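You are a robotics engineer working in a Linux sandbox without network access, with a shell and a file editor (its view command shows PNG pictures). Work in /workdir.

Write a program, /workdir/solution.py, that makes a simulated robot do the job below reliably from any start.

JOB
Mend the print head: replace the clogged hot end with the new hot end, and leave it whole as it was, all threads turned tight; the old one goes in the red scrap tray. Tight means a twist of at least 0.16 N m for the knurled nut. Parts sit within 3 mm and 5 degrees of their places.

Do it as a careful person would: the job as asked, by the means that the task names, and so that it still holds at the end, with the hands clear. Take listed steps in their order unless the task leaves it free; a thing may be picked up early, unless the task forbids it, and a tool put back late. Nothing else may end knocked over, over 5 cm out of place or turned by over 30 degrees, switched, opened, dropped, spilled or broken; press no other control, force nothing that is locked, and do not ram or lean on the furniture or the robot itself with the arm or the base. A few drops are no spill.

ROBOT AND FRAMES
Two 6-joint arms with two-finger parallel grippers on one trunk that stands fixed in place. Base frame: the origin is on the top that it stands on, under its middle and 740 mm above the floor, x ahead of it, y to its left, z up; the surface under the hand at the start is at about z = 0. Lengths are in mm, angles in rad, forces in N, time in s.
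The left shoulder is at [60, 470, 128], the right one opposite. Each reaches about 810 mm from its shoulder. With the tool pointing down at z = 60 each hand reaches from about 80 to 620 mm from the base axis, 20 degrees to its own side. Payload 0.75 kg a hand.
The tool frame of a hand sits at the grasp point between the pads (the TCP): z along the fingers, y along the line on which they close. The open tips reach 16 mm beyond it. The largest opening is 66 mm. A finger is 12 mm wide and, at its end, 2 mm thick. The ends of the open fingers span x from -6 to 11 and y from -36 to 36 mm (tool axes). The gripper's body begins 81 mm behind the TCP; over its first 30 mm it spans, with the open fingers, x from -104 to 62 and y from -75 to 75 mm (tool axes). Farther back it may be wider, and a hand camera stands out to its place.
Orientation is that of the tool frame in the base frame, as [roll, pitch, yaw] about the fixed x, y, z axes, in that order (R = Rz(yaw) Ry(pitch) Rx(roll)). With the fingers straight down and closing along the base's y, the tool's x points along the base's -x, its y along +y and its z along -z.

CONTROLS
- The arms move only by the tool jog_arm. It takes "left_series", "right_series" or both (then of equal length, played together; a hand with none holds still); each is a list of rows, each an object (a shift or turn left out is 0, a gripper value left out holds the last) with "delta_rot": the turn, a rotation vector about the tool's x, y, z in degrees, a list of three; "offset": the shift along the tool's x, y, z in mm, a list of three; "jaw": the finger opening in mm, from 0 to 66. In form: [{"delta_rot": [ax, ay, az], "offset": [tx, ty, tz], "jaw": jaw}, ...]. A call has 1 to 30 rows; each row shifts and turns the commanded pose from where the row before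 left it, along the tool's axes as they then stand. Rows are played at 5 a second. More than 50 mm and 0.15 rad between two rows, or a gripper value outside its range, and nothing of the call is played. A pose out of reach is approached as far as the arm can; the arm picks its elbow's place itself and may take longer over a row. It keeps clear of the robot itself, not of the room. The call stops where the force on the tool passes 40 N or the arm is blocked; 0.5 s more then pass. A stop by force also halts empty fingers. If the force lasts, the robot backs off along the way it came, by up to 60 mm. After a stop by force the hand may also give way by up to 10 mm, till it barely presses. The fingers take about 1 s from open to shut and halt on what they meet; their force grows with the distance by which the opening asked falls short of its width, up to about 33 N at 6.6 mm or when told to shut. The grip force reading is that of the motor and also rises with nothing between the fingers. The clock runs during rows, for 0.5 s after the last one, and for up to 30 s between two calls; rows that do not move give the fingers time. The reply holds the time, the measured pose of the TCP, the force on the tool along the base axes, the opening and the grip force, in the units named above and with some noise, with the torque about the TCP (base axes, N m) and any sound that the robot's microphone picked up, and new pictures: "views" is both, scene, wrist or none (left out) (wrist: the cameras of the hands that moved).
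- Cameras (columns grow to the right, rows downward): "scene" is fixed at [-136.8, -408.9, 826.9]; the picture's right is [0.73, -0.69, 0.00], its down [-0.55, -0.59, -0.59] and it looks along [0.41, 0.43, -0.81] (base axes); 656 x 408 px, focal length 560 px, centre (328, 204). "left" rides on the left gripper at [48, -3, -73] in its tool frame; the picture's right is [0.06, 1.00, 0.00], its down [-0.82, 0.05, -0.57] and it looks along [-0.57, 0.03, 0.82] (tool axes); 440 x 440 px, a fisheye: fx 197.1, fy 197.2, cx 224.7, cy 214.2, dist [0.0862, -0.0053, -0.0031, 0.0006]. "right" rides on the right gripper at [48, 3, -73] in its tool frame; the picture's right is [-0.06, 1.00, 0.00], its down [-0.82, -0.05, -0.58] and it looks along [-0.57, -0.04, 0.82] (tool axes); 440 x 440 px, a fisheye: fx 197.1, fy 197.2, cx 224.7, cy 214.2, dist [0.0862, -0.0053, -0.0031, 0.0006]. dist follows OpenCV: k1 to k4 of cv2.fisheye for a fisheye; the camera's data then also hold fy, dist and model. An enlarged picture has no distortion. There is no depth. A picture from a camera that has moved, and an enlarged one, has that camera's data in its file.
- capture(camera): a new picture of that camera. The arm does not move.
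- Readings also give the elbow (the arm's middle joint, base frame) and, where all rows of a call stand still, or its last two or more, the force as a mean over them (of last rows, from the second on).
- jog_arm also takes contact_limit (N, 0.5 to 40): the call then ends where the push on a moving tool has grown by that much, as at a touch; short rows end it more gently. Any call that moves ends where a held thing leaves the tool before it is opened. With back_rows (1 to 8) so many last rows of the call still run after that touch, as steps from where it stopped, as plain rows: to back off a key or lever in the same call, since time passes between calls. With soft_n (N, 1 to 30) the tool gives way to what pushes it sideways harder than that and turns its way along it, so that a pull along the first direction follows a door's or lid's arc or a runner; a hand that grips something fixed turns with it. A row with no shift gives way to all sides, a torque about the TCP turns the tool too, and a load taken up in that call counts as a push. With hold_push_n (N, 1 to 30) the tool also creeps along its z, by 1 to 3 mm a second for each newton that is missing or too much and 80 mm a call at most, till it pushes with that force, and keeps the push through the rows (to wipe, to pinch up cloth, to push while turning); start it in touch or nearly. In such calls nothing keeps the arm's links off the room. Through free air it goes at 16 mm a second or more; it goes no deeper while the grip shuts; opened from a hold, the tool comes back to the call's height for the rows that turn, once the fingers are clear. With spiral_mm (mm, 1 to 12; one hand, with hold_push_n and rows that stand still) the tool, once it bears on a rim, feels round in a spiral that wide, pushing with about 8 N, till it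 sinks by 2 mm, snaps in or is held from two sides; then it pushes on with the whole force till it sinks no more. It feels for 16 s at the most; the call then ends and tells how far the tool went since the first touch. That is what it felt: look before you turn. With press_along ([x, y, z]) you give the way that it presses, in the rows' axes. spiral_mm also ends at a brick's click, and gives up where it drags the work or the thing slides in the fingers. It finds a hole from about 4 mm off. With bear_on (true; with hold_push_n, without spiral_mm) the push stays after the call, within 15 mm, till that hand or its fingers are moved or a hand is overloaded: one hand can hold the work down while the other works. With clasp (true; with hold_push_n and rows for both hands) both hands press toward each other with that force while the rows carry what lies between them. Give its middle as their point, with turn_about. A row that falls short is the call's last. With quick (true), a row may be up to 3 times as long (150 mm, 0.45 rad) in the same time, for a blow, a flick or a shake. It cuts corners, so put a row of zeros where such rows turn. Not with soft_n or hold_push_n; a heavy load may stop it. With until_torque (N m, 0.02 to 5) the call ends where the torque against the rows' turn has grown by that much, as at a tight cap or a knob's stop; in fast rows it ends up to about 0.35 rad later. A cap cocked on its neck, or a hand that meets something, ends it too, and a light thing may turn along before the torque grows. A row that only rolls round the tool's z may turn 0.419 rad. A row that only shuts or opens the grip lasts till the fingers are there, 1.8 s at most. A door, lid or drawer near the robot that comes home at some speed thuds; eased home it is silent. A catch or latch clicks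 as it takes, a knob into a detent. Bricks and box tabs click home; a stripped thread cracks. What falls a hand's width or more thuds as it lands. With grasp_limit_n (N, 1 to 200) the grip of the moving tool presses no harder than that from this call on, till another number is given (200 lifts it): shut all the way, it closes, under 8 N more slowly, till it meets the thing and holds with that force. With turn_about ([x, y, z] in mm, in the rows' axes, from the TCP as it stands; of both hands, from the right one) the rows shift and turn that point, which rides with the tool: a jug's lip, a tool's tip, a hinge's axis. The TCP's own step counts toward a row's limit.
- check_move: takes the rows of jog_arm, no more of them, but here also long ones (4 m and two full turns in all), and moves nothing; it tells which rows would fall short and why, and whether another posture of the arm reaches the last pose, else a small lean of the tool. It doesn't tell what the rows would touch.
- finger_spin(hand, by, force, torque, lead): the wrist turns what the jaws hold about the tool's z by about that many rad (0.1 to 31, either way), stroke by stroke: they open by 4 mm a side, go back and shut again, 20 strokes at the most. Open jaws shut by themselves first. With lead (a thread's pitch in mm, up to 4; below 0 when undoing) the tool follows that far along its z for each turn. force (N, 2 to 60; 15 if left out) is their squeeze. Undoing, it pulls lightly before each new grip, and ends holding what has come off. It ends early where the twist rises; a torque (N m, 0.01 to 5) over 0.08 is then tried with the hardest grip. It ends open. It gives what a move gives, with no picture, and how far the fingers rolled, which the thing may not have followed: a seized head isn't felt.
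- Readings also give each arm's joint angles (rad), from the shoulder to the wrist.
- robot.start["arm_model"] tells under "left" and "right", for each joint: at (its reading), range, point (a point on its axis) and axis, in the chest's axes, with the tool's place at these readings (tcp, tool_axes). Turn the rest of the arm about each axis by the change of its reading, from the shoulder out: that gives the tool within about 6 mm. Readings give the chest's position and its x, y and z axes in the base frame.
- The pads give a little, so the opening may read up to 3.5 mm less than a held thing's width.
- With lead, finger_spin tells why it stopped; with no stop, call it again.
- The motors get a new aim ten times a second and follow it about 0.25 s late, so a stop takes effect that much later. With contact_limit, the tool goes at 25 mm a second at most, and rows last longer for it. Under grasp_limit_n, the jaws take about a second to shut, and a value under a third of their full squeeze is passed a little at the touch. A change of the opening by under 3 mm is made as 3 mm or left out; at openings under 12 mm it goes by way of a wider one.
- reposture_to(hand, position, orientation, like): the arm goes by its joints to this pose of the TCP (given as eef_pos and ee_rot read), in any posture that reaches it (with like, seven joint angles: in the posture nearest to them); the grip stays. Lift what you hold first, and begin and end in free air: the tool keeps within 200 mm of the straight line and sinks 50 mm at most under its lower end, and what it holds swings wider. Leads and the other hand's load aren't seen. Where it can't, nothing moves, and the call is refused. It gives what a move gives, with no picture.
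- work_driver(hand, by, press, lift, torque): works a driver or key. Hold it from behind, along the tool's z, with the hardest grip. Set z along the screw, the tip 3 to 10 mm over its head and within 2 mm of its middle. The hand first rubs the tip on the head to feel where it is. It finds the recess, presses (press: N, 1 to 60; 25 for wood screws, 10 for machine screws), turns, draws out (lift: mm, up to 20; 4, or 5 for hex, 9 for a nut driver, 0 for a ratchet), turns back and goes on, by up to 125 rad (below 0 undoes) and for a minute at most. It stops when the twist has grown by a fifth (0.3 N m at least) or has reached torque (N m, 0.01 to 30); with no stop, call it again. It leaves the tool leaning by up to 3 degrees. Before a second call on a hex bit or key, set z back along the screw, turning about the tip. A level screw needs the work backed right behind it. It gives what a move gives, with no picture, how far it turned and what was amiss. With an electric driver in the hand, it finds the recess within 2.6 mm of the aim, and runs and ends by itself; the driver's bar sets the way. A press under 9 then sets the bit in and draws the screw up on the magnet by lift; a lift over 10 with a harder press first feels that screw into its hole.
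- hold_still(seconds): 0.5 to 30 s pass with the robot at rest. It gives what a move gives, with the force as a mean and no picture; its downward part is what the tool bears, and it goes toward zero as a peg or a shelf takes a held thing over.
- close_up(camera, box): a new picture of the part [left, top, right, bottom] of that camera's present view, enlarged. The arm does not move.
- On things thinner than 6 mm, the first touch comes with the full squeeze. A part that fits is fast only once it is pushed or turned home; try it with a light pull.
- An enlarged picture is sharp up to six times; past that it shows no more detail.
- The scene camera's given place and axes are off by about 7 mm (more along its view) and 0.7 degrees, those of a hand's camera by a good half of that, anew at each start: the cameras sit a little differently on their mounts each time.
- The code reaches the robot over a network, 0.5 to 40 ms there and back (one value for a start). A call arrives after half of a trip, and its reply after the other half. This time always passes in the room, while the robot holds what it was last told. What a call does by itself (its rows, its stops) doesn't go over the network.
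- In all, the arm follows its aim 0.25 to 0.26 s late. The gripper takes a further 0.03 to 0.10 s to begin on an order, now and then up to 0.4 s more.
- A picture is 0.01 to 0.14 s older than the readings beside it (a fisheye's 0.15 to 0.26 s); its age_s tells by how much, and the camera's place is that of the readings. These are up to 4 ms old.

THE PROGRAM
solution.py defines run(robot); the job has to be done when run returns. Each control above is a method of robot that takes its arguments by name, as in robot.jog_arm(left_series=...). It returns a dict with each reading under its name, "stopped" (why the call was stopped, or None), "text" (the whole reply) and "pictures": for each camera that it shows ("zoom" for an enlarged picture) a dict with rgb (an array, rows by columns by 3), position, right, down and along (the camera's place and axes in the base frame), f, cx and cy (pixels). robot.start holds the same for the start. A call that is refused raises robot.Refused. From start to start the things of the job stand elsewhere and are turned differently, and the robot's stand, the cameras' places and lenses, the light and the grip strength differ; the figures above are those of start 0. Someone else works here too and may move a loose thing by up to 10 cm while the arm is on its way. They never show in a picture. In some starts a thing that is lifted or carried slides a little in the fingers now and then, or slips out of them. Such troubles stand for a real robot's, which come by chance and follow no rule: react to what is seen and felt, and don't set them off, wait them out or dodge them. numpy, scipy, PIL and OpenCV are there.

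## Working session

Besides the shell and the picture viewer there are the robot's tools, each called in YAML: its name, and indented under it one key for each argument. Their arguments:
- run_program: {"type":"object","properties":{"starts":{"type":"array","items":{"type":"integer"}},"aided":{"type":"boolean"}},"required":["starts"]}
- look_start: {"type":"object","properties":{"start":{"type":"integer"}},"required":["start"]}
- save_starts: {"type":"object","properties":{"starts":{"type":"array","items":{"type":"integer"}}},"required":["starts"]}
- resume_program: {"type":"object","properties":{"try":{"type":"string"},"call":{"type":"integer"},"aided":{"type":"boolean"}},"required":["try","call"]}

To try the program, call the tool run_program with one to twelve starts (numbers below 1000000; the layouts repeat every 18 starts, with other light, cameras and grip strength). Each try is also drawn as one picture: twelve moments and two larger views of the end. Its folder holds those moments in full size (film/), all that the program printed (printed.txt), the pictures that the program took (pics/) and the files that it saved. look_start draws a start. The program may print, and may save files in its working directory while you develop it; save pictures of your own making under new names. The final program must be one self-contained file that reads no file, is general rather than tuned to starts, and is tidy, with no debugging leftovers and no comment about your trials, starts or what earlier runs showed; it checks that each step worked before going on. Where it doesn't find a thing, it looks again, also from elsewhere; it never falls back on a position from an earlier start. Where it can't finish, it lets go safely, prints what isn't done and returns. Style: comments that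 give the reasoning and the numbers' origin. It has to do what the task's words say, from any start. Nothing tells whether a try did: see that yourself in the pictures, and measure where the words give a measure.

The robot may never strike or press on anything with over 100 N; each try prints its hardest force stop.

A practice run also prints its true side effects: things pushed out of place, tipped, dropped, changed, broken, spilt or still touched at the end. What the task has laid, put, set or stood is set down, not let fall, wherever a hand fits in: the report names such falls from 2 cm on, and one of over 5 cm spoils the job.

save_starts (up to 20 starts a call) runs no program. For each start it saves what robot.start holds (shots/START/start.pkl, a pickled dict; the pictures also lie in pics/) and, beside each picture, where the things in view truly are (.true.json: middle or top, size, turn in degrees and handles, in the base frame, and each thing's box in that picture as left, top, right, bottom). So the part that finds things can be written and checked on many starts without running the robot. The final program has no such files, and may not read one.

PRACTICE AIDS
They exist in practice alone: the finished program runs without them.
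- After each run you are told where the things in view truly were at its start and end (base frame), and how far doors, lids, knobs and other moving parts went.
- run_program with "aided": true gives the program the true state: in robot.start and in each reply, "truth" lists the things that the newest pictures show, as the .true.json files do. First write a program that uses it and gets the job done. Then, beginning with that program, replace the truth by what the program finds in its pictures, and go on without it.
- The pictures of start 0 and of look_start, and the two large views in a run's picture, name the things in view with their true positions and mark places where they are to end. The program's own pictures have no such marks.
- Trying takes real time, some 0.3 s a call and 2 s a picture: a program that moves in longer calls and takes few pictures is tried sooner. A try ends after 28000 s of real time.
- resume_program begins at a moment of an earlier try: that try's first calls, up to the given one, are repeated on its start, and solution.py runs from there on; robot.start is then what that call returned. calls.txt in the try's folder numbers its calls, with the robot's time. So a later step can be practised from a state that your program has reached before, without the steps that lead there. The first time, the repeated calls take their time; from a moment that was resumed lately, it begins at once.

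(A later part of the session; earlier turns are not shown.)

run_program:
  starts: [34,52,36,37,38,39,40,41,42,43,44,45]
  aided: true

```text
start 34: the program ran to its end; ended at 1534 s after 877 calls; force stops 0; side effects: none; picture: runs/043_start34/film.png
truly, at the start (base frame, mm): new hot end middle [320.0, -92.0, 17.0], turned -89.0 degrees; extruder middle [248.0, -90.0, 94.0], turned -90.0 degrees; knurled nut middle [241.0, -62.0, 116.0], turned -90.0 degrees; knurled nut middle [241.0, -118.0, 116.0], turned -90.0 degrees; scrap top [256.0, -265.0, 4.0], turned -87.0 degrees; gearbox base middle [299.0, 490.0, 32.0], turned -90.0 degrees; sun gear middle [365.0, 365.0, 24.0], turned -72.0 degrees; brass bush middle [304.0, 361.0, 11.0], turned -76.0 degrees; large bearing middle [235.0, 365.0, 4.0], turned -97.0 degrees; thumb nut middle [430.0, 362.0, 8.0], turned -90.0 degrees; brass bush middle [303.0, 300.0, 11.0], turned -109.0 degrees; brass bush middle [237.0, 300.0, 11.0], turned -109.0 degrees; thumb nut middle [366.0, 300.0, 8.0], turned -90.0 degrees; ring gear middle [278.0, 678.0, 14.0], turned -108.0 degrees; red scrap tray middle [256.0, -265.0, 16.0], turned -87.0 degrees; print head leaflet middle [469.0, -189.0, 133.0], turned -93.0 degrees
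truly, at the end (base frame, mm): new hot end middle [241.0, -90.0, 55.0], turned 169.0 degrees; extruder middle [248.0, -90.0, 94.0], turned -90.0 degrees; knurled nut middle [241.0, -62.0, 116.0], turned -125.0 degrees; knurled nut middle [241.0, -118.0, 116.0], turned -169.0 degrees; clogged hot end middle [260.0, -256.0, 16.0], turned 15.0 degrees; scrap top [256.0, -265.0, 4.0], turned -87.0 degrees; sun gear middle [365.0, 365.0, 24.0], turned -72.0 degrees; thumb nut middle [430.0, 362.0, 8.0], turned -90.0 degrees; thumb nut middle [366.0, 300.0, 8.0], turned -90.0 degrees; large bearing middle [438.0, 300.0, 4.0], turned -83.0 degrees; gearbox leaflet middle [625.0, 490.0, 133.0], turned -90.0 degrees; print head leaflet middle [469.0, -189.0, 133.0], turned -93.0 degrees; spacer middle [371.0, 234.0, 6.0], turned -92.0 degrees; red scrap tray middle [256.0, -265.0, 16.0], turned -87.0 degrees; thumb nut middle [437.0, 230.0, 8.0], turned -90.0 degrees; planet gear middle [302.0, 236.0, 11.0], turned -77.0 degrees
trying again: the knurled nut slipped out of the fingers
trying again: the extruder slipped out of the fingers
trying again: the clogged hot end slipped out of the fingers
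trying again: the extruder slipped out of the fingers
nut tightened to 0.26 N m
nut tightened to 0.24 N m
the print head is mended

start 52: the program ran to its end; ended at 789 s after 386 calls; force stops 0; side effects: none; picture: runs/043_start52/film.png
truly, at the start (base frame, mm): new hot end middle [320.0, -92.0, 17.0], turned -89.0 degrees; extruder middle [248.0, -90.0, 94.0], turned -90.0 degrees; knurled nut middle [241.0, -62.0, 116.0], turned -90.0 degrees; knurled nut middle [241.0, -118.0, 116.0], turned -90.0 degrees; scrap top [256.0, -265.0, 4.0], turned -87.0 degrees; sun gear middle [365.0, 365.0, 24.0], turned -72.0 degrees; gearbox base middle [299.0, 490.0, 32.0], turned -90.0 degrees; gearbox leaflet middle [625.0, 490.0, 133.0], turned -90.0 degrees; thumb nut middle [430.0, 362.0, 8.0], turned -90.0 degrees; brass bush middle [304.0, 361.0, 11.0], turned -76.0 degrees; thumb nut middle [366.0, 300.0, 8.0], turned -90.0 degrees; large bearing middle [438.0, 300.0, 4.0], turned -83.0 degrees; brass bush middle [303.0, 300.0, 11.0], turned -109.0 degrees; large bearing middle [235.0, 365.0, 4.0], turned -97.0 degrees; print head leaflet middle [469.0, -189.0, 133.0], turned -93.0 degrees; top bridge middle [435.0, 680.0, 4.0], turned -70.0 degrees
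truly, at the end (base frame, mm): new hot end middle [320.0, -92.0, 17.0], turned -89.0 degrees; extruder middle [248.0, -90.0, 94.0], turned -90.0 degrees; knurled nut middle [-44.0, -377.0, 12.0], turned -100.0 degrees; knurled nut middle [146.0, 5.0, 8.0], turned 4.0 degrees; scrap top [256.0, -265.0, 4.0], turned -87.0 degrees; sun gear middle [365.0, 365.0, 24.0], turned -72.0 degrees; brass bush middle [304.0, 361.0, 11.0], turned -76.0 degrees; thumb nut middle [430.0, 362.0, 8.0], turned -90.0 degrees; gearbox base middle [299.0, 490.0, 32.0], turned -90.0 degrees; thumb nut middle [366.0, 300.0, 8.0], turned -90.0 degrees; print head leaflet middle [469.0, -189.0, 133.0], turned -93.0 degrees; brass bush middle [303.0, 300.0, 11.0], turned -109.0 degrees; large bearing middle [235.0, 365.0, 4.0], turned -97.0 degrees; large bearing middle [438.0, 300.0, 4.0], turned -83.0 degrees; gearbox leaflet middle [625.0, 490.0, 133.0], turned -90.0 degrees; brass bush middle [237.0, 300.0, 11.0], turned -109.0 degrees
trying again: the knurled nut slipped out of the fingers
trying again: the knurled nut is not to be seen
trying again: the knurled nut is not to be seen
trying again: the knurled nut is not to be seen
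trying again: the knurled nut is not to be seen
trying again: the knurled nut is not to be seen
not done: take off the second nut; take off the extruder; put the clogged hot end in the tray; fit the new hot end; put the extruder back; screw on the first nut; screw on the second nut; check the print head

start 36: the program ran to its end; ended at 648 s after 322 calls; force stops 0; side effects: none; picture: runs/043_start36/film.png
truly, at the start (base frame, mm): new hot end middle [278.0, 55.0, 12.0], turned 71.0 degrees; extruder middle [198.0, -40.0, 94.0], turned -90.0 degrees; knurled nut middle [191.0, -12.0, 116.0], turned -90.0 degrees; knurled nut middle [191.0, -68.0, 116.0], turned -90.0 degrees; scrap top [206.0, -215.0, 4.0], turned -87.0 degrees; print head leaflet middle [499.0, -132.0, 133.0], turned -99.0 degrees; red scrap tray middle [206.0, -215.0, 16.0], turned -87.0 degrees; spacer middle [322.0, 217.0, 6.0], turned -101.0 degrees; spacer middle [253.0, 218.0, 6.0], turned -99.0 degrees; crank middle [388.0, 209.0, 16.0], turned -82.0 degrees; planet gear middle [184.0, 221.0, 11.0], turned -72.0 degrees; planet gear middle [252.0, 286.0, 11.0], turned -77.0 degrees; spacer middle [321.0, 284.0, 6.0], turned -92.0 degrees; thumb nut middle [387.0, 280.0, 8.0], turned -90.0 degrees; planet gear middle [189.0, 287.0, 11.0], turned -115.0 degrees; brass bush middle [253.0, 350.0, 11.0], turned -109.0 degrees
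truly, at the end (base frame, mm): new hot end middle [278.0, 55.0, 12.0], turned 71.0 degrees; extruder middle [198.0, -40.0, 94.0], turned -90.0 degrees; knurled nut middle [129.0, -313.0, 12.0], turned 58.0 degrees; knurled nut middle [89.0, -166.0, 8.0], turned 127.0 degrees; scrap top [206.0, -215.0, 4.0], turned -87.0 degrees; red scrap tray middle [206.0, -215.0, 16.0], turned -87.0 degrees; gearbox leaflet middle [574.0, 540.0, 133.0], turned -90.0 degrees; thumb nut middle [380.0, 412.0, 8.0], turned -90.0 degrees; sun gear middle [315.0, 415.0, 24.0], turned -72.0 degrees; large bearing middle [388.0, 350.0, 4.0], turned -83.0 degrees; thumb nut middle [316.0, 350.0, 8.0], turned -90.0 degrees; thumb nut middle [387.0, 280.0, 8.0], turned -90.0 degrees; brass bush middle [254.0, 411.0, 11.0], turned -76.0 degrees; spacer middle [321.0, 284.0, 6.0], turned -92.0 degrees; brass bush middle [253.0, 350.0, 11.0], turned -109.0 degrees; gearbox base middle [249.0, 540.0, 32.0], turned -90.0 degrees
trying again: the knurled nut slipped out of the fingers
trying again: the knurled nut slipped out of the fingers
trying again: row 1 steps farther than a row can; nothing moved
while backing off: row 1 steps farther than a row can; nothing moved
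trying again: the knurled nut is not to be seen
while backing off: row 1 steps farther than a row can; nothing moved
trying again: the knurled nut is not to be seen
while backing off: row 1 steps farther than a row can; nothing moved
trying again: the knurled nut is not to be seen
while backing off: row 1 steps farther than a row can; nothing moved
not done: take off the second nut; take off the extruder; put the clogged hot end in the tray; fit the new hot end; put the extruder back; screw on the first nut; screw on the second nut; check the print head
trying again: row 1 steps farther than a row can; nothing moved
while backing off: row 1 steps farther than a row can; nothing moved
trying again: row 1 steps farther than a row can; nothing moved
while backing off: row 1 steps farther than a row can; nothing moved
trying again: row 1 steps farther than a row can; nothing moved
while backing off: row 1 steps farther than a row can; nothing moved
trying again: row 1 steps farther than a row can; nothing moved
while backing off: row 1 steps farther than a row can; nothing moved
trying again: row 1 steps farther than a row can; nothing moved
while backing off: row 1 steps farther than a row can; nothing moved
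trying again: row 1 steps farther than a row can; nothing moved
while backing off: row 1 steps farther than a row can; nothing moved

start 37: the program ran to its end; ended at 1381 s after 785 calls; force stops 0; side effects: none; picture: runs/043_start37/film.png
truly, at the start (base frame, mm): new hot end middle [260.0, 49.0, 12.0], turned 128.0 degrees; extruder middle [248.0, -40.0, 94.0], turned -90.0 degrees; knurled nut middle [241.0, -12.0, 116.0], turned -90.0 degrees; knurled nut middle [241.0, -68.0, 116.0], turned -90.0 degrees; scrap top [256.0, -215.0, 4.0], turned -87.0 degrees; red scrap tray middle [256.0, -215.0, 16.0], turned -87.0 degrees; spacer middle [303.0, 218.0, 6.0], turned -99.0 degrees; planet gear middle [234.0, 221.0, 11.0], turned -72.0 degrees; spacer middle [372.0, 217.0, 6.0], turned -101.0 degrees; crank middle [438.0, 209.0, 16.0], turned -82.0 degrees; planet gear middle [302.0, 286.0, 11.0], turned -77.0 degrees; planet gear middle [239.0, 287.0, 11.0], turned -115.0 degrees; print head leaflet middle [566.0, -91.0, 133.0], turned -103.0 degrees; spacer middle [371.0, 284.0, 6.0], turned -92.0 degrees; thumb nut middle [437.0, 280.0, 8.0], turned -90.0 degrees; brass bush middle [303.0, 350.0, 11.0], turned -109.0 degrees
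truly, at the end (base frame, mm): new hot end middle [241.0, -40.0, 55.0], turned -44.0 degrees; extruder middle [248.0, -40.0, 94.0], turned -90.0 degrees; knurled nut middle [241.0, -12.0, 116.0], turned 59.0 degrees; knurled nut middle [241.0, -68.0, 116.0], turned -146.0 degrees; clogged hot end middle [257.0, -206.0, 16.0], turned 34.0 degrees; scrap top [256.0, -215.0, 4.0], turned -87.0 degrees; sun gear middle [365.0, 415.0, 24.0], turned -72.0 degrees; thumb nut middle [430.0, 412.0, 8.0], turned -90.0 degrees; thumb nut middle [366.0, 350.0, 8.0], turned -90.0 degrees; brass bush middle [304.0, 411.0, 11.0], turned -76.0 degrees; large bearing middle [438.0, 350.0, 4.0], turned -83.0 degrees; brass bush middle [303.0, 350.0, 11.0], turned -109.0 degrees; thumb nut middle [437.0, 280.0, 8.0], turned -90.0 degrees; spacer middle [371.0, 284.0, 6.0], turned -92.0 degrees; gearbox leaflet middle [624.0, 540.0, 133.0], turned -90.0 degrees; gearbox base middle [299.0, 540.0, 32.0], turned -90.0 degrees
trying again: the knurled nut slipped out of the fingers
trying again: the extruder slipped out of the fingers
trying again: the clogged hot end slipped out of the fingers
trying again: the new hot end slipped out of the fingers
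nut tightened to 0.25 N m
nut tightened to 0.28 N m
the print head is mended

start 38: the program ran to its end; ended at 883 s after 325 calls; force stops 0; side effects: gb planet was pushed out of place; picture: runs/043_start38/film.png
truly, at the start (base frame, mm): new hot end middle [117.0, 96.0, 12.0], turned -8.0 degrees; extruder middle [248.0, -40.0, 94.0], turned -90.0 degrees; knurled nut middle [241.0, -12.0, 116.0], turned -90.0 degrees; knurled nut middle [241.0, -68.0, 116.0], turned -90.0 degrees; scrap top [256.0, -215.0, 4.0], turned -87.0 degrees; red scrap tray middle [256.0, -215.0, 16.0], turned -87.0 degrees; print head leaflet middle [501.0, -161.0, 133.0], turned -102.0 degrees; spacer middle [303.0, 217.0, 6.0], turned -99.0 degrees; planet gear middle [234.0, 221.0, 11.0], turned -73.0 degrees; spacer middle [372.0, 217.0, 6.0], turned -101.0 degrees; crank middle [438.0, 209.0, 16.0], turned -82.0 degrees; planet gear middle [302.0, 286.0, 11.0], turned -77.0 degrees; planet gear middle [239.0, 287.0, 11.0], turned -115.0 degrees; spacer middle [371.0, 284.0, 6.0], turned -92.0 degrees; thumb nut middle [437.0, 280.0, 8.0], turned -90.0 degrees; brass bush middle [303.0, 350.0, 11.0], turned -109.0 degrees
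truly, at the end (base frame, mm): new hot end middle [243.0, 317.0, 12.0], turned -4.0 degrees; extruder middle [42.0, 79.0, 18.0], turned 152.0 degrees; knurled nut middle [83.0, -154.0, 8.0], turned 132.0 degrees; knurled nut middle [145.0, -164.0, 8.0], turned 137.0 degrees; clogged hot end middle [241.0, -40.0, 55.0], turned -90.0 degrees; scrap top [256.0, -215.0, 4.0], turned -87.0 degrees; planet gear middle [234.0, 221.0, 11.0], turned -73.0 degrees; planet gear middle [263.0, 283.0, 11.0], turned -159.0 degrees; spacer middle [303.0, 217.0, 6.0], turned -99.0 degrees; planet gear middle [302.0, 286.0, 11.0], turned -77.0 degrees; brass bush middle [259.0, 350.0, 11.0], turned -105.0 degrees; print head leaflet middle [501.0, -161.0, 133.0], turned -102.0 degrees; spacer middle [372.0, 217.0, 6.0], turned -101.0 degrees; brass bush middle [303.0, 350.0, 11.0], turned -109.0 degrees; large bearing middle [235.0, 415.0, 4.0], turned -97.0 degrees; red scrap tray middle [256.0, -215.0, 16.0], turned -87.0 degrees
trying again: the knurled nut slipped out of the fingers
trying again: the extruder slipped out of the fingers
trying again: the extruder can't be gripped
while backing off: row 1 steps farther than a row can; nothing moved
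trying again: the extruder can't be gripped
while backing off: row 1 steps farther than a row can; nothing moved
trying again: there is no room to grip the extruder
trying again: the extruder is not to be seen
trying again: the extruder is not to be seen
not done: take off the extruder; put the clogged hot end in the tray; fit the new hot end; put the extruder back; screw on the first nut; screw on the second nut; check the print head
trying again: row 1 steps farther than a row can; nothing moved
trying again: row 1 steps farther than a row can; nothing moved
trying again: row 1 steps farther than a row can; nothing moved
trying again: row 1 steps farther than a row can; nothing moved
trying again: row 1 steps farther than a row can; nothing moved
trying again: row 1 steps farther than a row can; nothing moved

start 39: the program ran to its end; ended at 287 s after 201 calls; force stops 0; side effects: none; picture: runs/043_start39/film.png
truly, at the start (base frame, mm): new hot end middle [286.0, 130.0, 12.0], turned 145.0 degrees; extruder middle [248.0, -40.0, 94.0], turned -90.0 degrees; knurled nut middle [241.0, -12.0, 116.0], turned -90.0 degrees; knurled nut middle [241.0, -68.0, 116.0], turned -90.0 degrees; scrap top [256.0, -215.0, 4.0], turned -87.0 degrees; print head leaflet middle [460.0, -51.0, 133.0], turned -92.0 degrees; red scrap tray middle [256.0, -215.0, 16.0], turned -87.0 degrees; spacer middle [303.0, 218.0, 6.0], turned -99.0 degrees; planet gear middle [234.0, 221.0, 11.0], turned -72.0 degrees; spacer middle [372.0, 217.0, 6.0], turned -101.0 degrees; crank middle [438.0, 209.0, 16.0], turned -82.0 degrees; planet gear middle [302.0, 286.0, 11.0], turned -77.0 degrees; planet gear middle [239.0, 287.0, 11.0], turned -115.0 degrees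; spacer middle [371.0, 284.0, 6.0], turned -92.0 degrees; thumb nut middle [437.0, 280.0, 8.0], turned -90.0 degrees; brass bush middle [303.0, 350.0, 11.0], turned -109.0 degrees
truly, at the end (base frame, mm): new hot end middle [286.0, 130.0, 12.0], turned 145.0 degrees; extruder middle [248.0, -40.0, 94.0], turned -90.0 degrees; knurled nut middle [241.0, -12.0, 116.0], turned -90.0 degrees; knurled nut middle [87.0, -353.0, 12.0], turned 111.0 degrees; scrap top [256.0, -215.0, 4.0], turned -87.0 degrees; red scrap tray middle [256.0, -215.0, 16.0], turned -87.0 degrees; brass bush middle [304.0, 411.0, 11.0], turned -76.0 degrees; thumb nut middle [366.0, 350.0, 8.0], turned -90.0 degrees; brass bush middle [303.0, 350.0, 11.0], turned -109.0 degrees; large bearing middle [438.0, 350.0, 4.0], turned -83.0 degrees; gearbox base middle [299.0, 540.0, 32.0], turned -90.0 degrees; large bearing middle [235.0, 415.0, 4.0], turned -97.0 degrees; brass bush middle [237.0, 350.0, 11.0], turned -109.0 degrees; spacer middle [371.0, 284.0, 6.0], turned -92.0 degrees; planet gear middle [302.0, 286.0, 11.0], turned -77.0 degrees; thumb nut middle [437.0, 280.0, 8.0], turned -90.0 degrees
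trying again: the knurled nut slipped out of the fingers
trying again: row 1 steps farther than a row can; nothing moved
while backing off: row 1 steps farther than a row can; nothing moved
trying again: the knurled nut is not to be seen
while backing off: row 1 steps farther than a row can; nothing moved
trying again: the knurled nut is not to be seen
while backing off: row 1 steps farther than a row can; nothing moved
trying again: the knurled nut is not to be seen
while backing off: row 1 steps farther than a row can; nothing moved
trying again: the knurled nut is not to be seen
while backing off: row 1 steps farther than a row can; nothing moved
not done: take off the first nut; take off the second nut; take off the extruder; put the clogged hot end in the tray; fit the new hot end; put the extruder back; screw on the first nut; screw on the second nut; check the print head
trying again: row 1 steps farther than a row can; nothing moved
while backing off: row 1 steps farther than a row can; nothing moved
trying again: row 1 steps farther than a row can; nothing moved
while backing off: row 1 steps farther than a row can; nothing moved
trying again: row 1 steps farther than a row can; nothing moved
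while backing off: row 1 steps farther than a row can; nothing moved
trying again: row 1 steps farther than a row can; nothing moved
while backing off: row 1 steps farther than a row can; nothing moved
trying again: row 1 steps farther than a row can; nothing moved
while backing off: row 1 steps farther than a row can; nothing moved
trying again: row 1 steps farther than a row can; nothing moved
while backing off: row 1 steps farther than a row can; nothing moved

start 40: the program ran to its end; ended at 1243 s after 683 calls; force stops 0; side effects: none; picture: runs/043_start40/film.png
truly, at the start (base frame, mm): new hot end middle [128.0, -141.0, 12.0], turned -143.0 degrees; extruder middle [248.0, -90.0, 94.0], turned -90.0 degrees; knurled nut middle [241.0, -62.0, 116.0], turned -90.0 degrees; knurled nut middle [241.0, -118.0, 116.0], turned -90.0 degrees; scrap top [269.0, -208.0, 4.0], turned -176.0 degrees; gearbox base middle [299.0, 490.0, 32.0], turned -90.0 degrees; sun gear middle [365.0, 365.0, 24.0], turned -72.0 degrees; brass bush middle [304.0, 361.0, 11.0], turned -76.0 degrees; large bearing middle [235.0, 365.0, 4.0], turned -97.0 degrees; brass bush middle [303.0, 300.0, 11.0], turned -109.0 degrees; thumb nut middle [430.0, 362.0, 8.0], turned -90.0 degrees; brass bush middle [237.0, 300.0, 11.0], turned -109.0 degrees; thumb nut middle [366.0, 300.0, 8.0], turned -90.0 degrees; ring gear middle [278.0, 678.0, 14.0], turned -108.0 degrees; red scrap tray middle [269.0, -208.0, 16.0], turned -176.0 degrees; large bearing middle [438.0, 300.0, 4.0], turned -83.0 degrees
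truly, at the end (base frame, mm): new hot end middle [241.0, -90.0, 55.0], turned -153.0 degrees; extruder middle [248.0, -90.0, 94.0], turned -90.0 degrees; knurled nut middle [241.0, -62.0, 116.0], turned -154.0 degrees; knurled nut middle [241.0, -118.0, 116.0], turned 84.0 degrees; clogged hot end middle [262.0, -213.0, 16.0], turned -118.0 degrees; scrap top [269.0, -208.0, 4.0], turned -176.0 degrees; sun gear middle [365.0, 365.0, 24.0], turned -72.0 degrees; thumb nut middle [430.0, 362.0, 8.0], turned -90.0 degrees; brass bush middle [304.0, 361.0, 11.0], turned -76.0 degrees; thumb nut middle [366.0, 300.0, 8.0], turned -90.0 degrees; gearbox leaflet middle [625.0, 490.0, 133.0], turned -90.0 degrees; large bearing middle [438.0, 300.0, 4.0], turned -83.0 degrees; brass bush middle [303.0, 300.0, 11.0], turned -109.0 degrees; brass bush middle [237.0, 300.0, 11.0], turned -109.0 degrees; spacer middle [371.0, 234.0, 6.0], turned -92.0 degrees; thumb nut middle [437.0, 230.0, 8.0], turned -90.0 degrees
trying again: the knurled nut slipped out of the fingers
trying again: stopped in row 6 (right hand): the held thing left the tool; the commanded pose is now the measured one
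trying again: the extruder slipped out of the fingers
trying again: the clogged hot end slipped out of the fingers
trying again: the new hot end slipped out of the fingers
nut tightened to 0.25 N m
nut tightened to 0.40 N m
the print head is mended

start 41: the program ran to its end; ended at 1360 s after 773 calls; force stops 0; side effects: none; picture: runs/043_start41/film.png
truly, at the start (base frame, mm): new hot end middle [299.0, 89.0, 12.0], turned -92.0 degrees; extruder middle [198.0, -90.0, 94.0], turned -90.0 degrees; knurled nut middle [191.0, -62.0, 116.0], turned -90.0 degrees; knurled nut middle [191.0, -118.0, 116.0], turned -90.0 degrees; scrap top [206.0, -265.0, 4.0], turned -87.0 degrees; gearbox base middle [249.0, 490.0, 32.0], turned -90.0 degrees; sun gear middle [315.0, 365.0, 24.0], turned -72.0 degrees; brass bush middle [254.0, 361.0, 11.0], turned -76.0 degrees; thumb nut middle [380.0, 362.0, 8.0], turned -90.0 degrees; large bearing middle [185.0, 365.0, 4.0], turned -97.0 degrees; red scrap tray middle [206.0, -265.0, 16.0], turned -87.0 degrees; thumb nut middle [316.0, 300.0, 8.0], turned -90.0 degrees; brass bush middle [253.0, 300.0, 11.0], turned -109.0 degrees; gearbox leaflet middle [575.0, 490.0, 133.0], turned -90.0 degrees; print head leaflet middle [487.0, -152.0, 133.0], turned -92.0 degrees; large bearing middle [388.0, 300.0, 4.0], turned -83.0 degrees
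truly, at the end (base frame, mm): new hot end middle [191.0, -90.0, 55.0], turned 127.0 degrees; extruder middle [198.0, -89.0, 94.0], turned -90.0 degrees; knurled nut middle [191.0, -62.0, 116.0], turned 100.0 degrees; knurled nut middle [191.0, -118.0, 116.0], turned 142.0 degrees; clogged hot end middle [208.0, -272.0, 16.0], turned 172.0 degrees; scrap top [206.0, -267.0, 4.0], turned -86.0 degrees; gearbox leaflet middle [575.0, 490.0, 133.0], turned -90.0 degrees; brass bush middle [254.0, 361.0, 11.0], turned -76.0 degrees; thumb nut middle [316.0, 300.0, 8.0], turned -90.0 degrees; large bearing middle [388.0, 300.0, 4.0], turned -83.0 degrees; brass bush middle [253.0, 300.0, 11.0], turned -109.0 degrees; print head leaflet middle [487.0, -152.0, 133.0], turned -92.0 degrees; large bearing middle [185.0, 365.0, 4.0], turned -97.0 degrees; spacer middle [321.0, 234.0, 6.0], turned -92.0 degrees; thumb nut middle [387.0, 230.0, 8.0], turned -90.0 degrees; brass bush middle [187.0, 300.0, 11.0], turned -109.0 degrees
trying again: the knurled nut slipped out of the fingers
trying again: the extruder slipped out of the fingers
trying again: the clogged hot end slipped out of the fingers
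trying again: the new hot end slipped out of the fingers
nut tightened to 0.28 N m
nut tightened to 0.23 N m
the print head is mended

start 42: the program ran to its end; ended at 714 s after 371 calls; force stops 0; side effects: hd nut on the floor; picture: runs/043_start42/film.png
truly, at the start (base frame, mm): new hot end middle [142.0, -53.0, 12.0], turned -134.0 degrees; extruder middle [248.0, -90.0, 94.0], turned -90.0 degrees; knurled nut middle [241.0, -62.0, 116.0], turned -90.0 degrees; knurled nut middle [241.0, -118.0, 116.0], turned -90.0 degrees; scrap top [256.0, -265.0, 4.0], turned -87.0 degrees; gearbox base middle [299.0, 490.0, 32.0], turned -90.0 degrees; sun gear middle [365.0, 365.0, 24.0], turned -72.0 degrees; brass bush middle [304.0, 361.0, 11.0], turned -76.0 degrees; large bearing middle [235.0, 365.0, 4.0], turned -97.0 degrees; thumb nut middle [430.0, 362.0, 8.0], turned -90.0 degrees; brass bush middle [303.0, 300.0, 11.0], turned -109.0 degrees; brass bush middle [237.0, 300.0, 11.0], turned -109.0 degrees; thumb nut middle [366.0, 300.0, 8.0], turned -90.0 degrees; red scrap tray middle [256.0, -265.0, 16.0], turned -87.0 degrees; ring gear middle [278.0, 678.0, 14.0], turned -108.0 degrees; large bearing middle [438.0, 300.0, 4.0], turned -83.0 degrees
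truly, at the end (base frame, mm): new hot end middle [142.0, -53.0, 12.0], turned -134.0 degrees; extruder middle [248.0, -90.0, 94.0], turned -90.0 degrees; knurled nut middle [139.0, -157.0, 8.0], turned 177.0 degrees; scrap top [256.0, -265.0, 4.0], turned -87.0 degrees; sun gear middle [365.0, 365.0, 24.0], turned -72.0 degrees; thumb nut middle [430.0, 362.0, 8.0], turned -90.0 degrees; brass bush middle [304.0, 361.0, 11.0], turned -76.0 degrees; thumb nut middle [366.0, 300.0, 8.0], turned -90.0 degrees; gearbox leaflet middle [625.0, 490.0, 133.0], turned -90.0 degrees; large bearing middle [438.0, 300.0, 4.0], turned -83.0 degrees; gearbox base middle [299.0, 490.0, 32.0], turned -90.0 degrees; brass bush middle [303.0, 300.0, 11.0], turned -109.0 degrees; large bearing middle [235.0, 365.0, 4.0], turned -97.0 degrees; spacer middle [371.0, 234.0, 6.0], turned -92.0 degrees; thumb nut middle [437.0, 230.0, 8.0], turned -90.0 degrees; brass bush middle [237.0, 300.0, 11.0], turned -109.0 degrees
trying again: the knurled nut slipped out of the fingers
trying again: the knurled nut is not to be seen
trying again: the knurled nut is not to be seen
trying again: the knurled nut is not to be seen
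trying again: the knurled nut is not to be seen
trying again: the knurled nut is not to be seen
not done: take off the second nut; take off the extruder; put the clogged hot end in the tray; fit the new hot end; put the extruder back; screw on the first nut; screw on the second nut; check the print head

start 43: the program ran to its end; ended at 730 s after 362 calls; force stops 0; side effects: hd nut on the floor; picture: runs/043_start43/film.png
truly, at the start (base frame, mm): new hot end middle [137.0, 69.0, 12.0], turned 73.0 degrees; extruder middle [248.0, -90.0, 94.0], turned -90.0 degrees; knurled nut middle [241.0, -62.0, 116.0], turned -90.0 degrees; knurled nut middle [241.0, -118.0, 116.0], turned -90.0 degrees; scrap top [256.0, -265.0, 4.0], turned -87.0 degrees; gearbox base middle [299.0, 490.0, 32.0], turned -90.0 degrees; sun gear middle [365.0, 365.0, 24.0], turned -72.0 degrees; brass bush middle [304.0, 361.0, 11.0], turned -76.0 degrees; red scrap tray middle [256.0, -265.0, 16.0], turned -87.0 degrees; large bearing middle [235.0, 365.0, 4.0], turned -97.0 degrees; thumb nut middle [430.0, 362.0, 8.0], turned -90.0 degrees; brass bush middle [303.0, 300.0, 11.0], turned -109.0 degrees; brass bush middle [237.0, 300.0, 11.0], turned -109.0 degrees; thumb nut middle [366.0, 300.0, 8.0], turned -90.0 degrees; ring gear middle [278.0, 678.0, 14.0], turned -108.0 degrees; large bearing middle [438.0, 300.0, 4.0], turned -83.0 degrees
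truly, at the end (base frame, mm): new hot end middle [137.0, 69.0, 12.0], turned 73.0 degrees; extruder middle [248.0, -90.0, 94.0], turned -90.0 degrees; knurled nut middle [141.0, -237.0, 8.0], turned -154.0 degrees; scrap top [256.0, -265.0, 4.0], turned -87.0 degrees; sun gear middle [365.0, 365.0, 24.0], turned -72.0 degrees; thumb nut middle [430.0, 362.0, 8.0], turned -90.0 degrees; brass bush middle [304.0, 361.0, 11.0], turned -76.0 degrees; gearbox base middle [299.0, 490.0, 32.0], turned -90.0 degrees; thumb nut middle [366.0, 300.0, 8.0], turned -90.0 degrees; gearbox leaflet middle [625.0, 490.0, 133.0], turned -90.0 degrees; large bearing middle [438.0, 300.0, 4.0], turned -83.0 degrees; brass bush middle [303.0, 300.0, 11.0], turned -109.0 degrees; large bearing middle [235.0, 365.0, 4.0], turned -97.0 degrees; brass bush middle [237.0, 300.0, 11.0], turned -109.0 degrees; spacer middle [371.0, 234.0, 6.0], turned -92.0 degrees; thumb nut middle [437.0, 230.0, 8.0], turned -90.0 degrees
trying again: the knurled nut slipped out of the fingers
trying again: the knurled nut is not to be seen
trying again: the knurled nut is not to be seen
trying again: the knurled nut is not to be seen
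trying again: the knurled nut is not to be seen
trying again: the knurled nut is not to be seen
not done: take off the second nut; take off the extruder; put the clogged hot end in the tray; fit the new hot end; put the extruder back; screw on the first nut; screw on the second nut; check the print head

start 44: the program ran to its end; ended at 753 s after 384 calls; force stops 0; side effects: hd nut on the floor; hd nut on the floor; picture: runs/043_start44/film.png
truly, at the start (base frame, mm): new hot end middle [95.0, 92.0, 12.0], turned -8.0 degrees; extruder middle [198.0, -40.0, 94.0], turned -90.0 degrees; knurled nut middle [191.0, -12.0, 116.0], turned -90.0 degrees; knurled nut middle [191.0, -68.0, 116.0], turned -90.0 degrees; scrap top [206.0, -215.0, 4.0], turned -87.0 degrees; print head leaflet middle [399.0, -151.0, 133.0], turned -89.0 degrees; spacer middle [253.0, 217.0, 6.0], turned -99.0 degrees; spacer middle [322.0, 217.0, 6.0], turned -101.0 degrees; crank middle [388.0, 209.0, 16.0], turned -82.0 degrees; planet gear middle [184.0, 221.0, 11.0], turned -73.0 degrees; red scrap tray middle [206.0, -215.0, 16.0], turned -87.0 degrees; planet gear middle [252.0, 286.0, 11.0], turned -77.0 degrees; spacer middle [321.0, 284.0, 6.0], turned -92.0 degrees; thumb nut middle [387.0, 280.0, 8.0], turned -90.0 degrees; planet gear middle [189.0, 287.0, 11.0], turned -115.0 degrees; brass bush middle [253.0, 350.0, 11.0], turned -109.0 degrees
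truly, at the end (base frame, mm): new hot end middle [95.0, 92.0, 12.0], turned -8.0 degrees; extruder middle [231.0, -369.0, 18.0], turned -92.0 degrees; knurled nut middle [-317.0, -122.0, -732.0], turned 105.0 degrees; knurled nut middle [-763.0, 535.0, -732.0], turned -131.0 degrees; clogged hot end middle [191.0, -40.0, 55.0], turned -90.0 degrees; scrap top [206.0, -215.0, 4.0], turned -87.0 degrees; red scrap tray middle [206.0, -215.0, 16.0], turned -87.0 degrees; print head leaflet middle [399.0, -151.0, 133.0], turned -89.0 degrees; sun gear middle [315.0, 415.0, 24.0], turned -72.0 degrees; gearbox leaflet middle [575.0, 540.0, 133.0], turned -90.0 degrees; large bearing middle [388.0, 350.0, 4.0], turned -83.0 degrees; thumb nut middle [316.0, 350.0, 8.0], turned -90.0 degrees; brass bush middle [255.0, 411.0, 11.0], turned -76.0 degrees; thumb nut middle [387.0, 280.0, 8.0], turned -90.0 degrees; brass bush middle [253.0, 350.0, 11.0], turned -109.0 degrees; spacer middle [321.0, 284.0, 6.0], turned -92.0 degrees
trying again: the knurled nut slipped out of the fingers
trying again: the extruder slipped out of the fingers
trying again: the extruder can't be gripped
trying again: the extruder can't be gripped
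trying again: the extruder can't be gripped
trying again: there is no room to grip the extruder
trying again: the extruder is not to be seen
not done: take off the extruder; put the clogged hot end in the tray; fit the new hot end; put the extruder back; screw on the first nut; screw on the second nut; check the print head
trying again: row 1 steps farther than a row can; nothing moved
trying again: row 1 steps farther than a row can; nothing moved
trying again: row 1 steps farther than a row can; nothing moved
trying again: row 1 steps farther than a row can; nothing moved
trying again: row 1 steps farther than a row can; nothing moved
trying again: row 1 steps farther than a row can; nothing moved

start 45: the program ran to its end; ended at 1181 s after 701 calls; force stops 0; side effects: none; picture: runs/043_start45/film.png
truly, at the start (base frame, mm): new hot end middle [258.0, 20.0, 12.0], turned 115.0 degrees; extruder middle [198.0, -140.0, 94.0], turned -90.0 degrees; knurled nut middle [191.0, -112.0, 116.0], turned -90.0 degrees; knurled nut middle [191.0, -168.0, 116.0], turned -90.0 degrees; scrap top [206.0, -315.0, 4.0], turned -87.0 degrees; gearbox leaflet middle [575.0, 440.0, 133.0], turned -90.0 degrees; gearbox base middle [249.0, 440.0, 32.0], turned -90.0 degrees; thumb nut middle [381.0, 312.0, 8.0], turned -90.0 degrees; sun gear middle [315.0, 315.0, 24.0], turned -72.0 degrees; top bridge middle [386.0, 630.0, 4.0], turned -70.0 degrees; print head leaflet middle [399.0, -216.0, 133.0], turned -90.0 degrees; red scrap tray middle [206.0, -315.0, 16.0], turned -87.0 degrees; brass bush middle [255.0, 311.0, 11.0], turned -76.0 degrees; large bearing middle [388.0, 250.0, 4.0], turned -83.0 degrees; ring gear middle [229.0, 628.0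, 14.0], turned -108.0 degrees; thumb nut middle [316.0, 250.0, 8.0], turned -90.0 degrees
truly, at the end (base frame, mm): new hot end middle [191.0, -140.0, 55.0], turned 146.0 degrees; extruder middle [198.0, -140.0, 94.0], turned -90.0 degrees; knurled nut middle [191.0, -112.0, 116.0], turned 133.0 degrees; knurled nut middle [191.0, -168.0, 116.0], turned 129.0 degrees; clogged hot end middle [207.0, -306.0, 16.0], turned -28.0 degrees; scrap top [206.0, -315.0, 4.0], turned -87.0 degrees; print head leaflet middle [399.0, -216.0, 133.0], turned -90.0 degrees; gearbox leaflet middle [575.0, 440.0, 133.0], turned -90.0 degrees; sun gear middle [315.0, 315.0, 24.0], turned -72.0 degrees; thumb nut middle [381.0, 312.0, 8.0], turned -90.0 degrees; gearbox base middle [249.0, 440.0, 32.0], turned -90.0 degrees; brass bush middle [255.0, 311.0, 11.0], turned -76.0 degrees; thumb nut middle [316.0, 250.0, 8.0], turned -90.0 degrees; large bearing middle [388.0, 250.0, 4.0], turned -83.0 degrees; red scrap tray middle [206.0, -315.0, 16.0], turned -87.0 degrees; brass bush middle [253.0, 250.0, 11.0], turned -109.0 degrees
trying again: the knurled nut slipped out of the fingers
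trying again: the extruder slipped out of the fingers
trying again: the clogged hot end slipped out of the fingers
trying again: the new hot end slipped out of the fingers
trying again: the new hot end slipped out of the fingers
nut tightened to 0.28 N m
nut tightened to 0.28 N m
the print head is mended
```

```bash
cd /workdir && ls && wc -l src/*.py && cat e43.py && cat lg.sh
```

```text
__pycache__
ba0.py
cams0.pkl
dev.py
dev2.py
devlib.py
dry.py
dry2.py
dryall.sh
e1.py
e32.py
e33.py
e35.py
e37.py
e39.py
e43.py
ed.py
exp.py
final.py
fit1.pkl
fit2.pkl
fit3.pkl
full.py
grid.py
head.txt
hold
lg.sh
lib0.py
mk.sh
mont.py
paramfit.py
pics
plot.py
runs
shots
show.py
solution.py
src
src_v036
src_v040
start0
t1.py
t10.py
t11.py
t12.py
t13.py
t14.py
t14b.py
t15.py
t16.py
t17.py
t18.py
t19.py
t2.py
t20.py
t21.py
t22.py
t23.py
t24.py
t25.py
t3.py
t30.py
t31.py
t32.py
t33.py
t34.py
t35.py
t36.py
t37.py
t38.py
t39.py
t4.py
t5.py
t6.py
t7.py
t8.py
t9.py
v
   142 src/a_geom.py
   108 src/b_models.py
   250 src/c_vision.py
    76 src/d_kin.py
   280 src/e_arm.py
   170 src/f_parts.py
   319 src/g_bench.py
   414 src/h_hands.py
   394 src/i_job.py
  2153 total
def run2(robot):
    j=begin(); b=j.bench; rng=np.random.default_rng(int(abs(robot.start['left_eef_pos'][0]*10))); steps=j.steps
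    def wrap(k,step):
        def f():
            t,lo,hi={1:(b.nuts[0],2,8),2:(b.nuts[1],2,8),3:(b.extruder,7,14),4:(b.old,9,16),5:(b.new,3,9),6:(b.extruder,3,9),7:(b.nuts[0],3,9),8:(b.nuts[1],3,9)}.get(k,(None,0,0))
            if k in plan: plan.remove(k); DROP[t]=int(rng.integers(lo,hi))
            step(); DROP.clear()
        return f
    plan=[int(rng.integers(1,3)),3,4,int(rng.integers(5,9))]; log('PLAN',plan)
    S=[(n,wrap(k,s)) for k,(n,s) in enumerate(steps())]; Job.steps=lambda s:S
    j.work()
#!/bin/bash
# short log: leaves out routine lines.  lg.sh 031_start0 [from-regex]
cat /workdir/runs/$1/log.txt | sed -n "/${2:-.}/,\$p" | grep -v "touch-go True\|stroke False\|sight True 0.[89]\|sight True 1\|^   pull\|rise [01]\.\|rise -0\|torque grew\|drift" | cut -c1-${3:-150}
```

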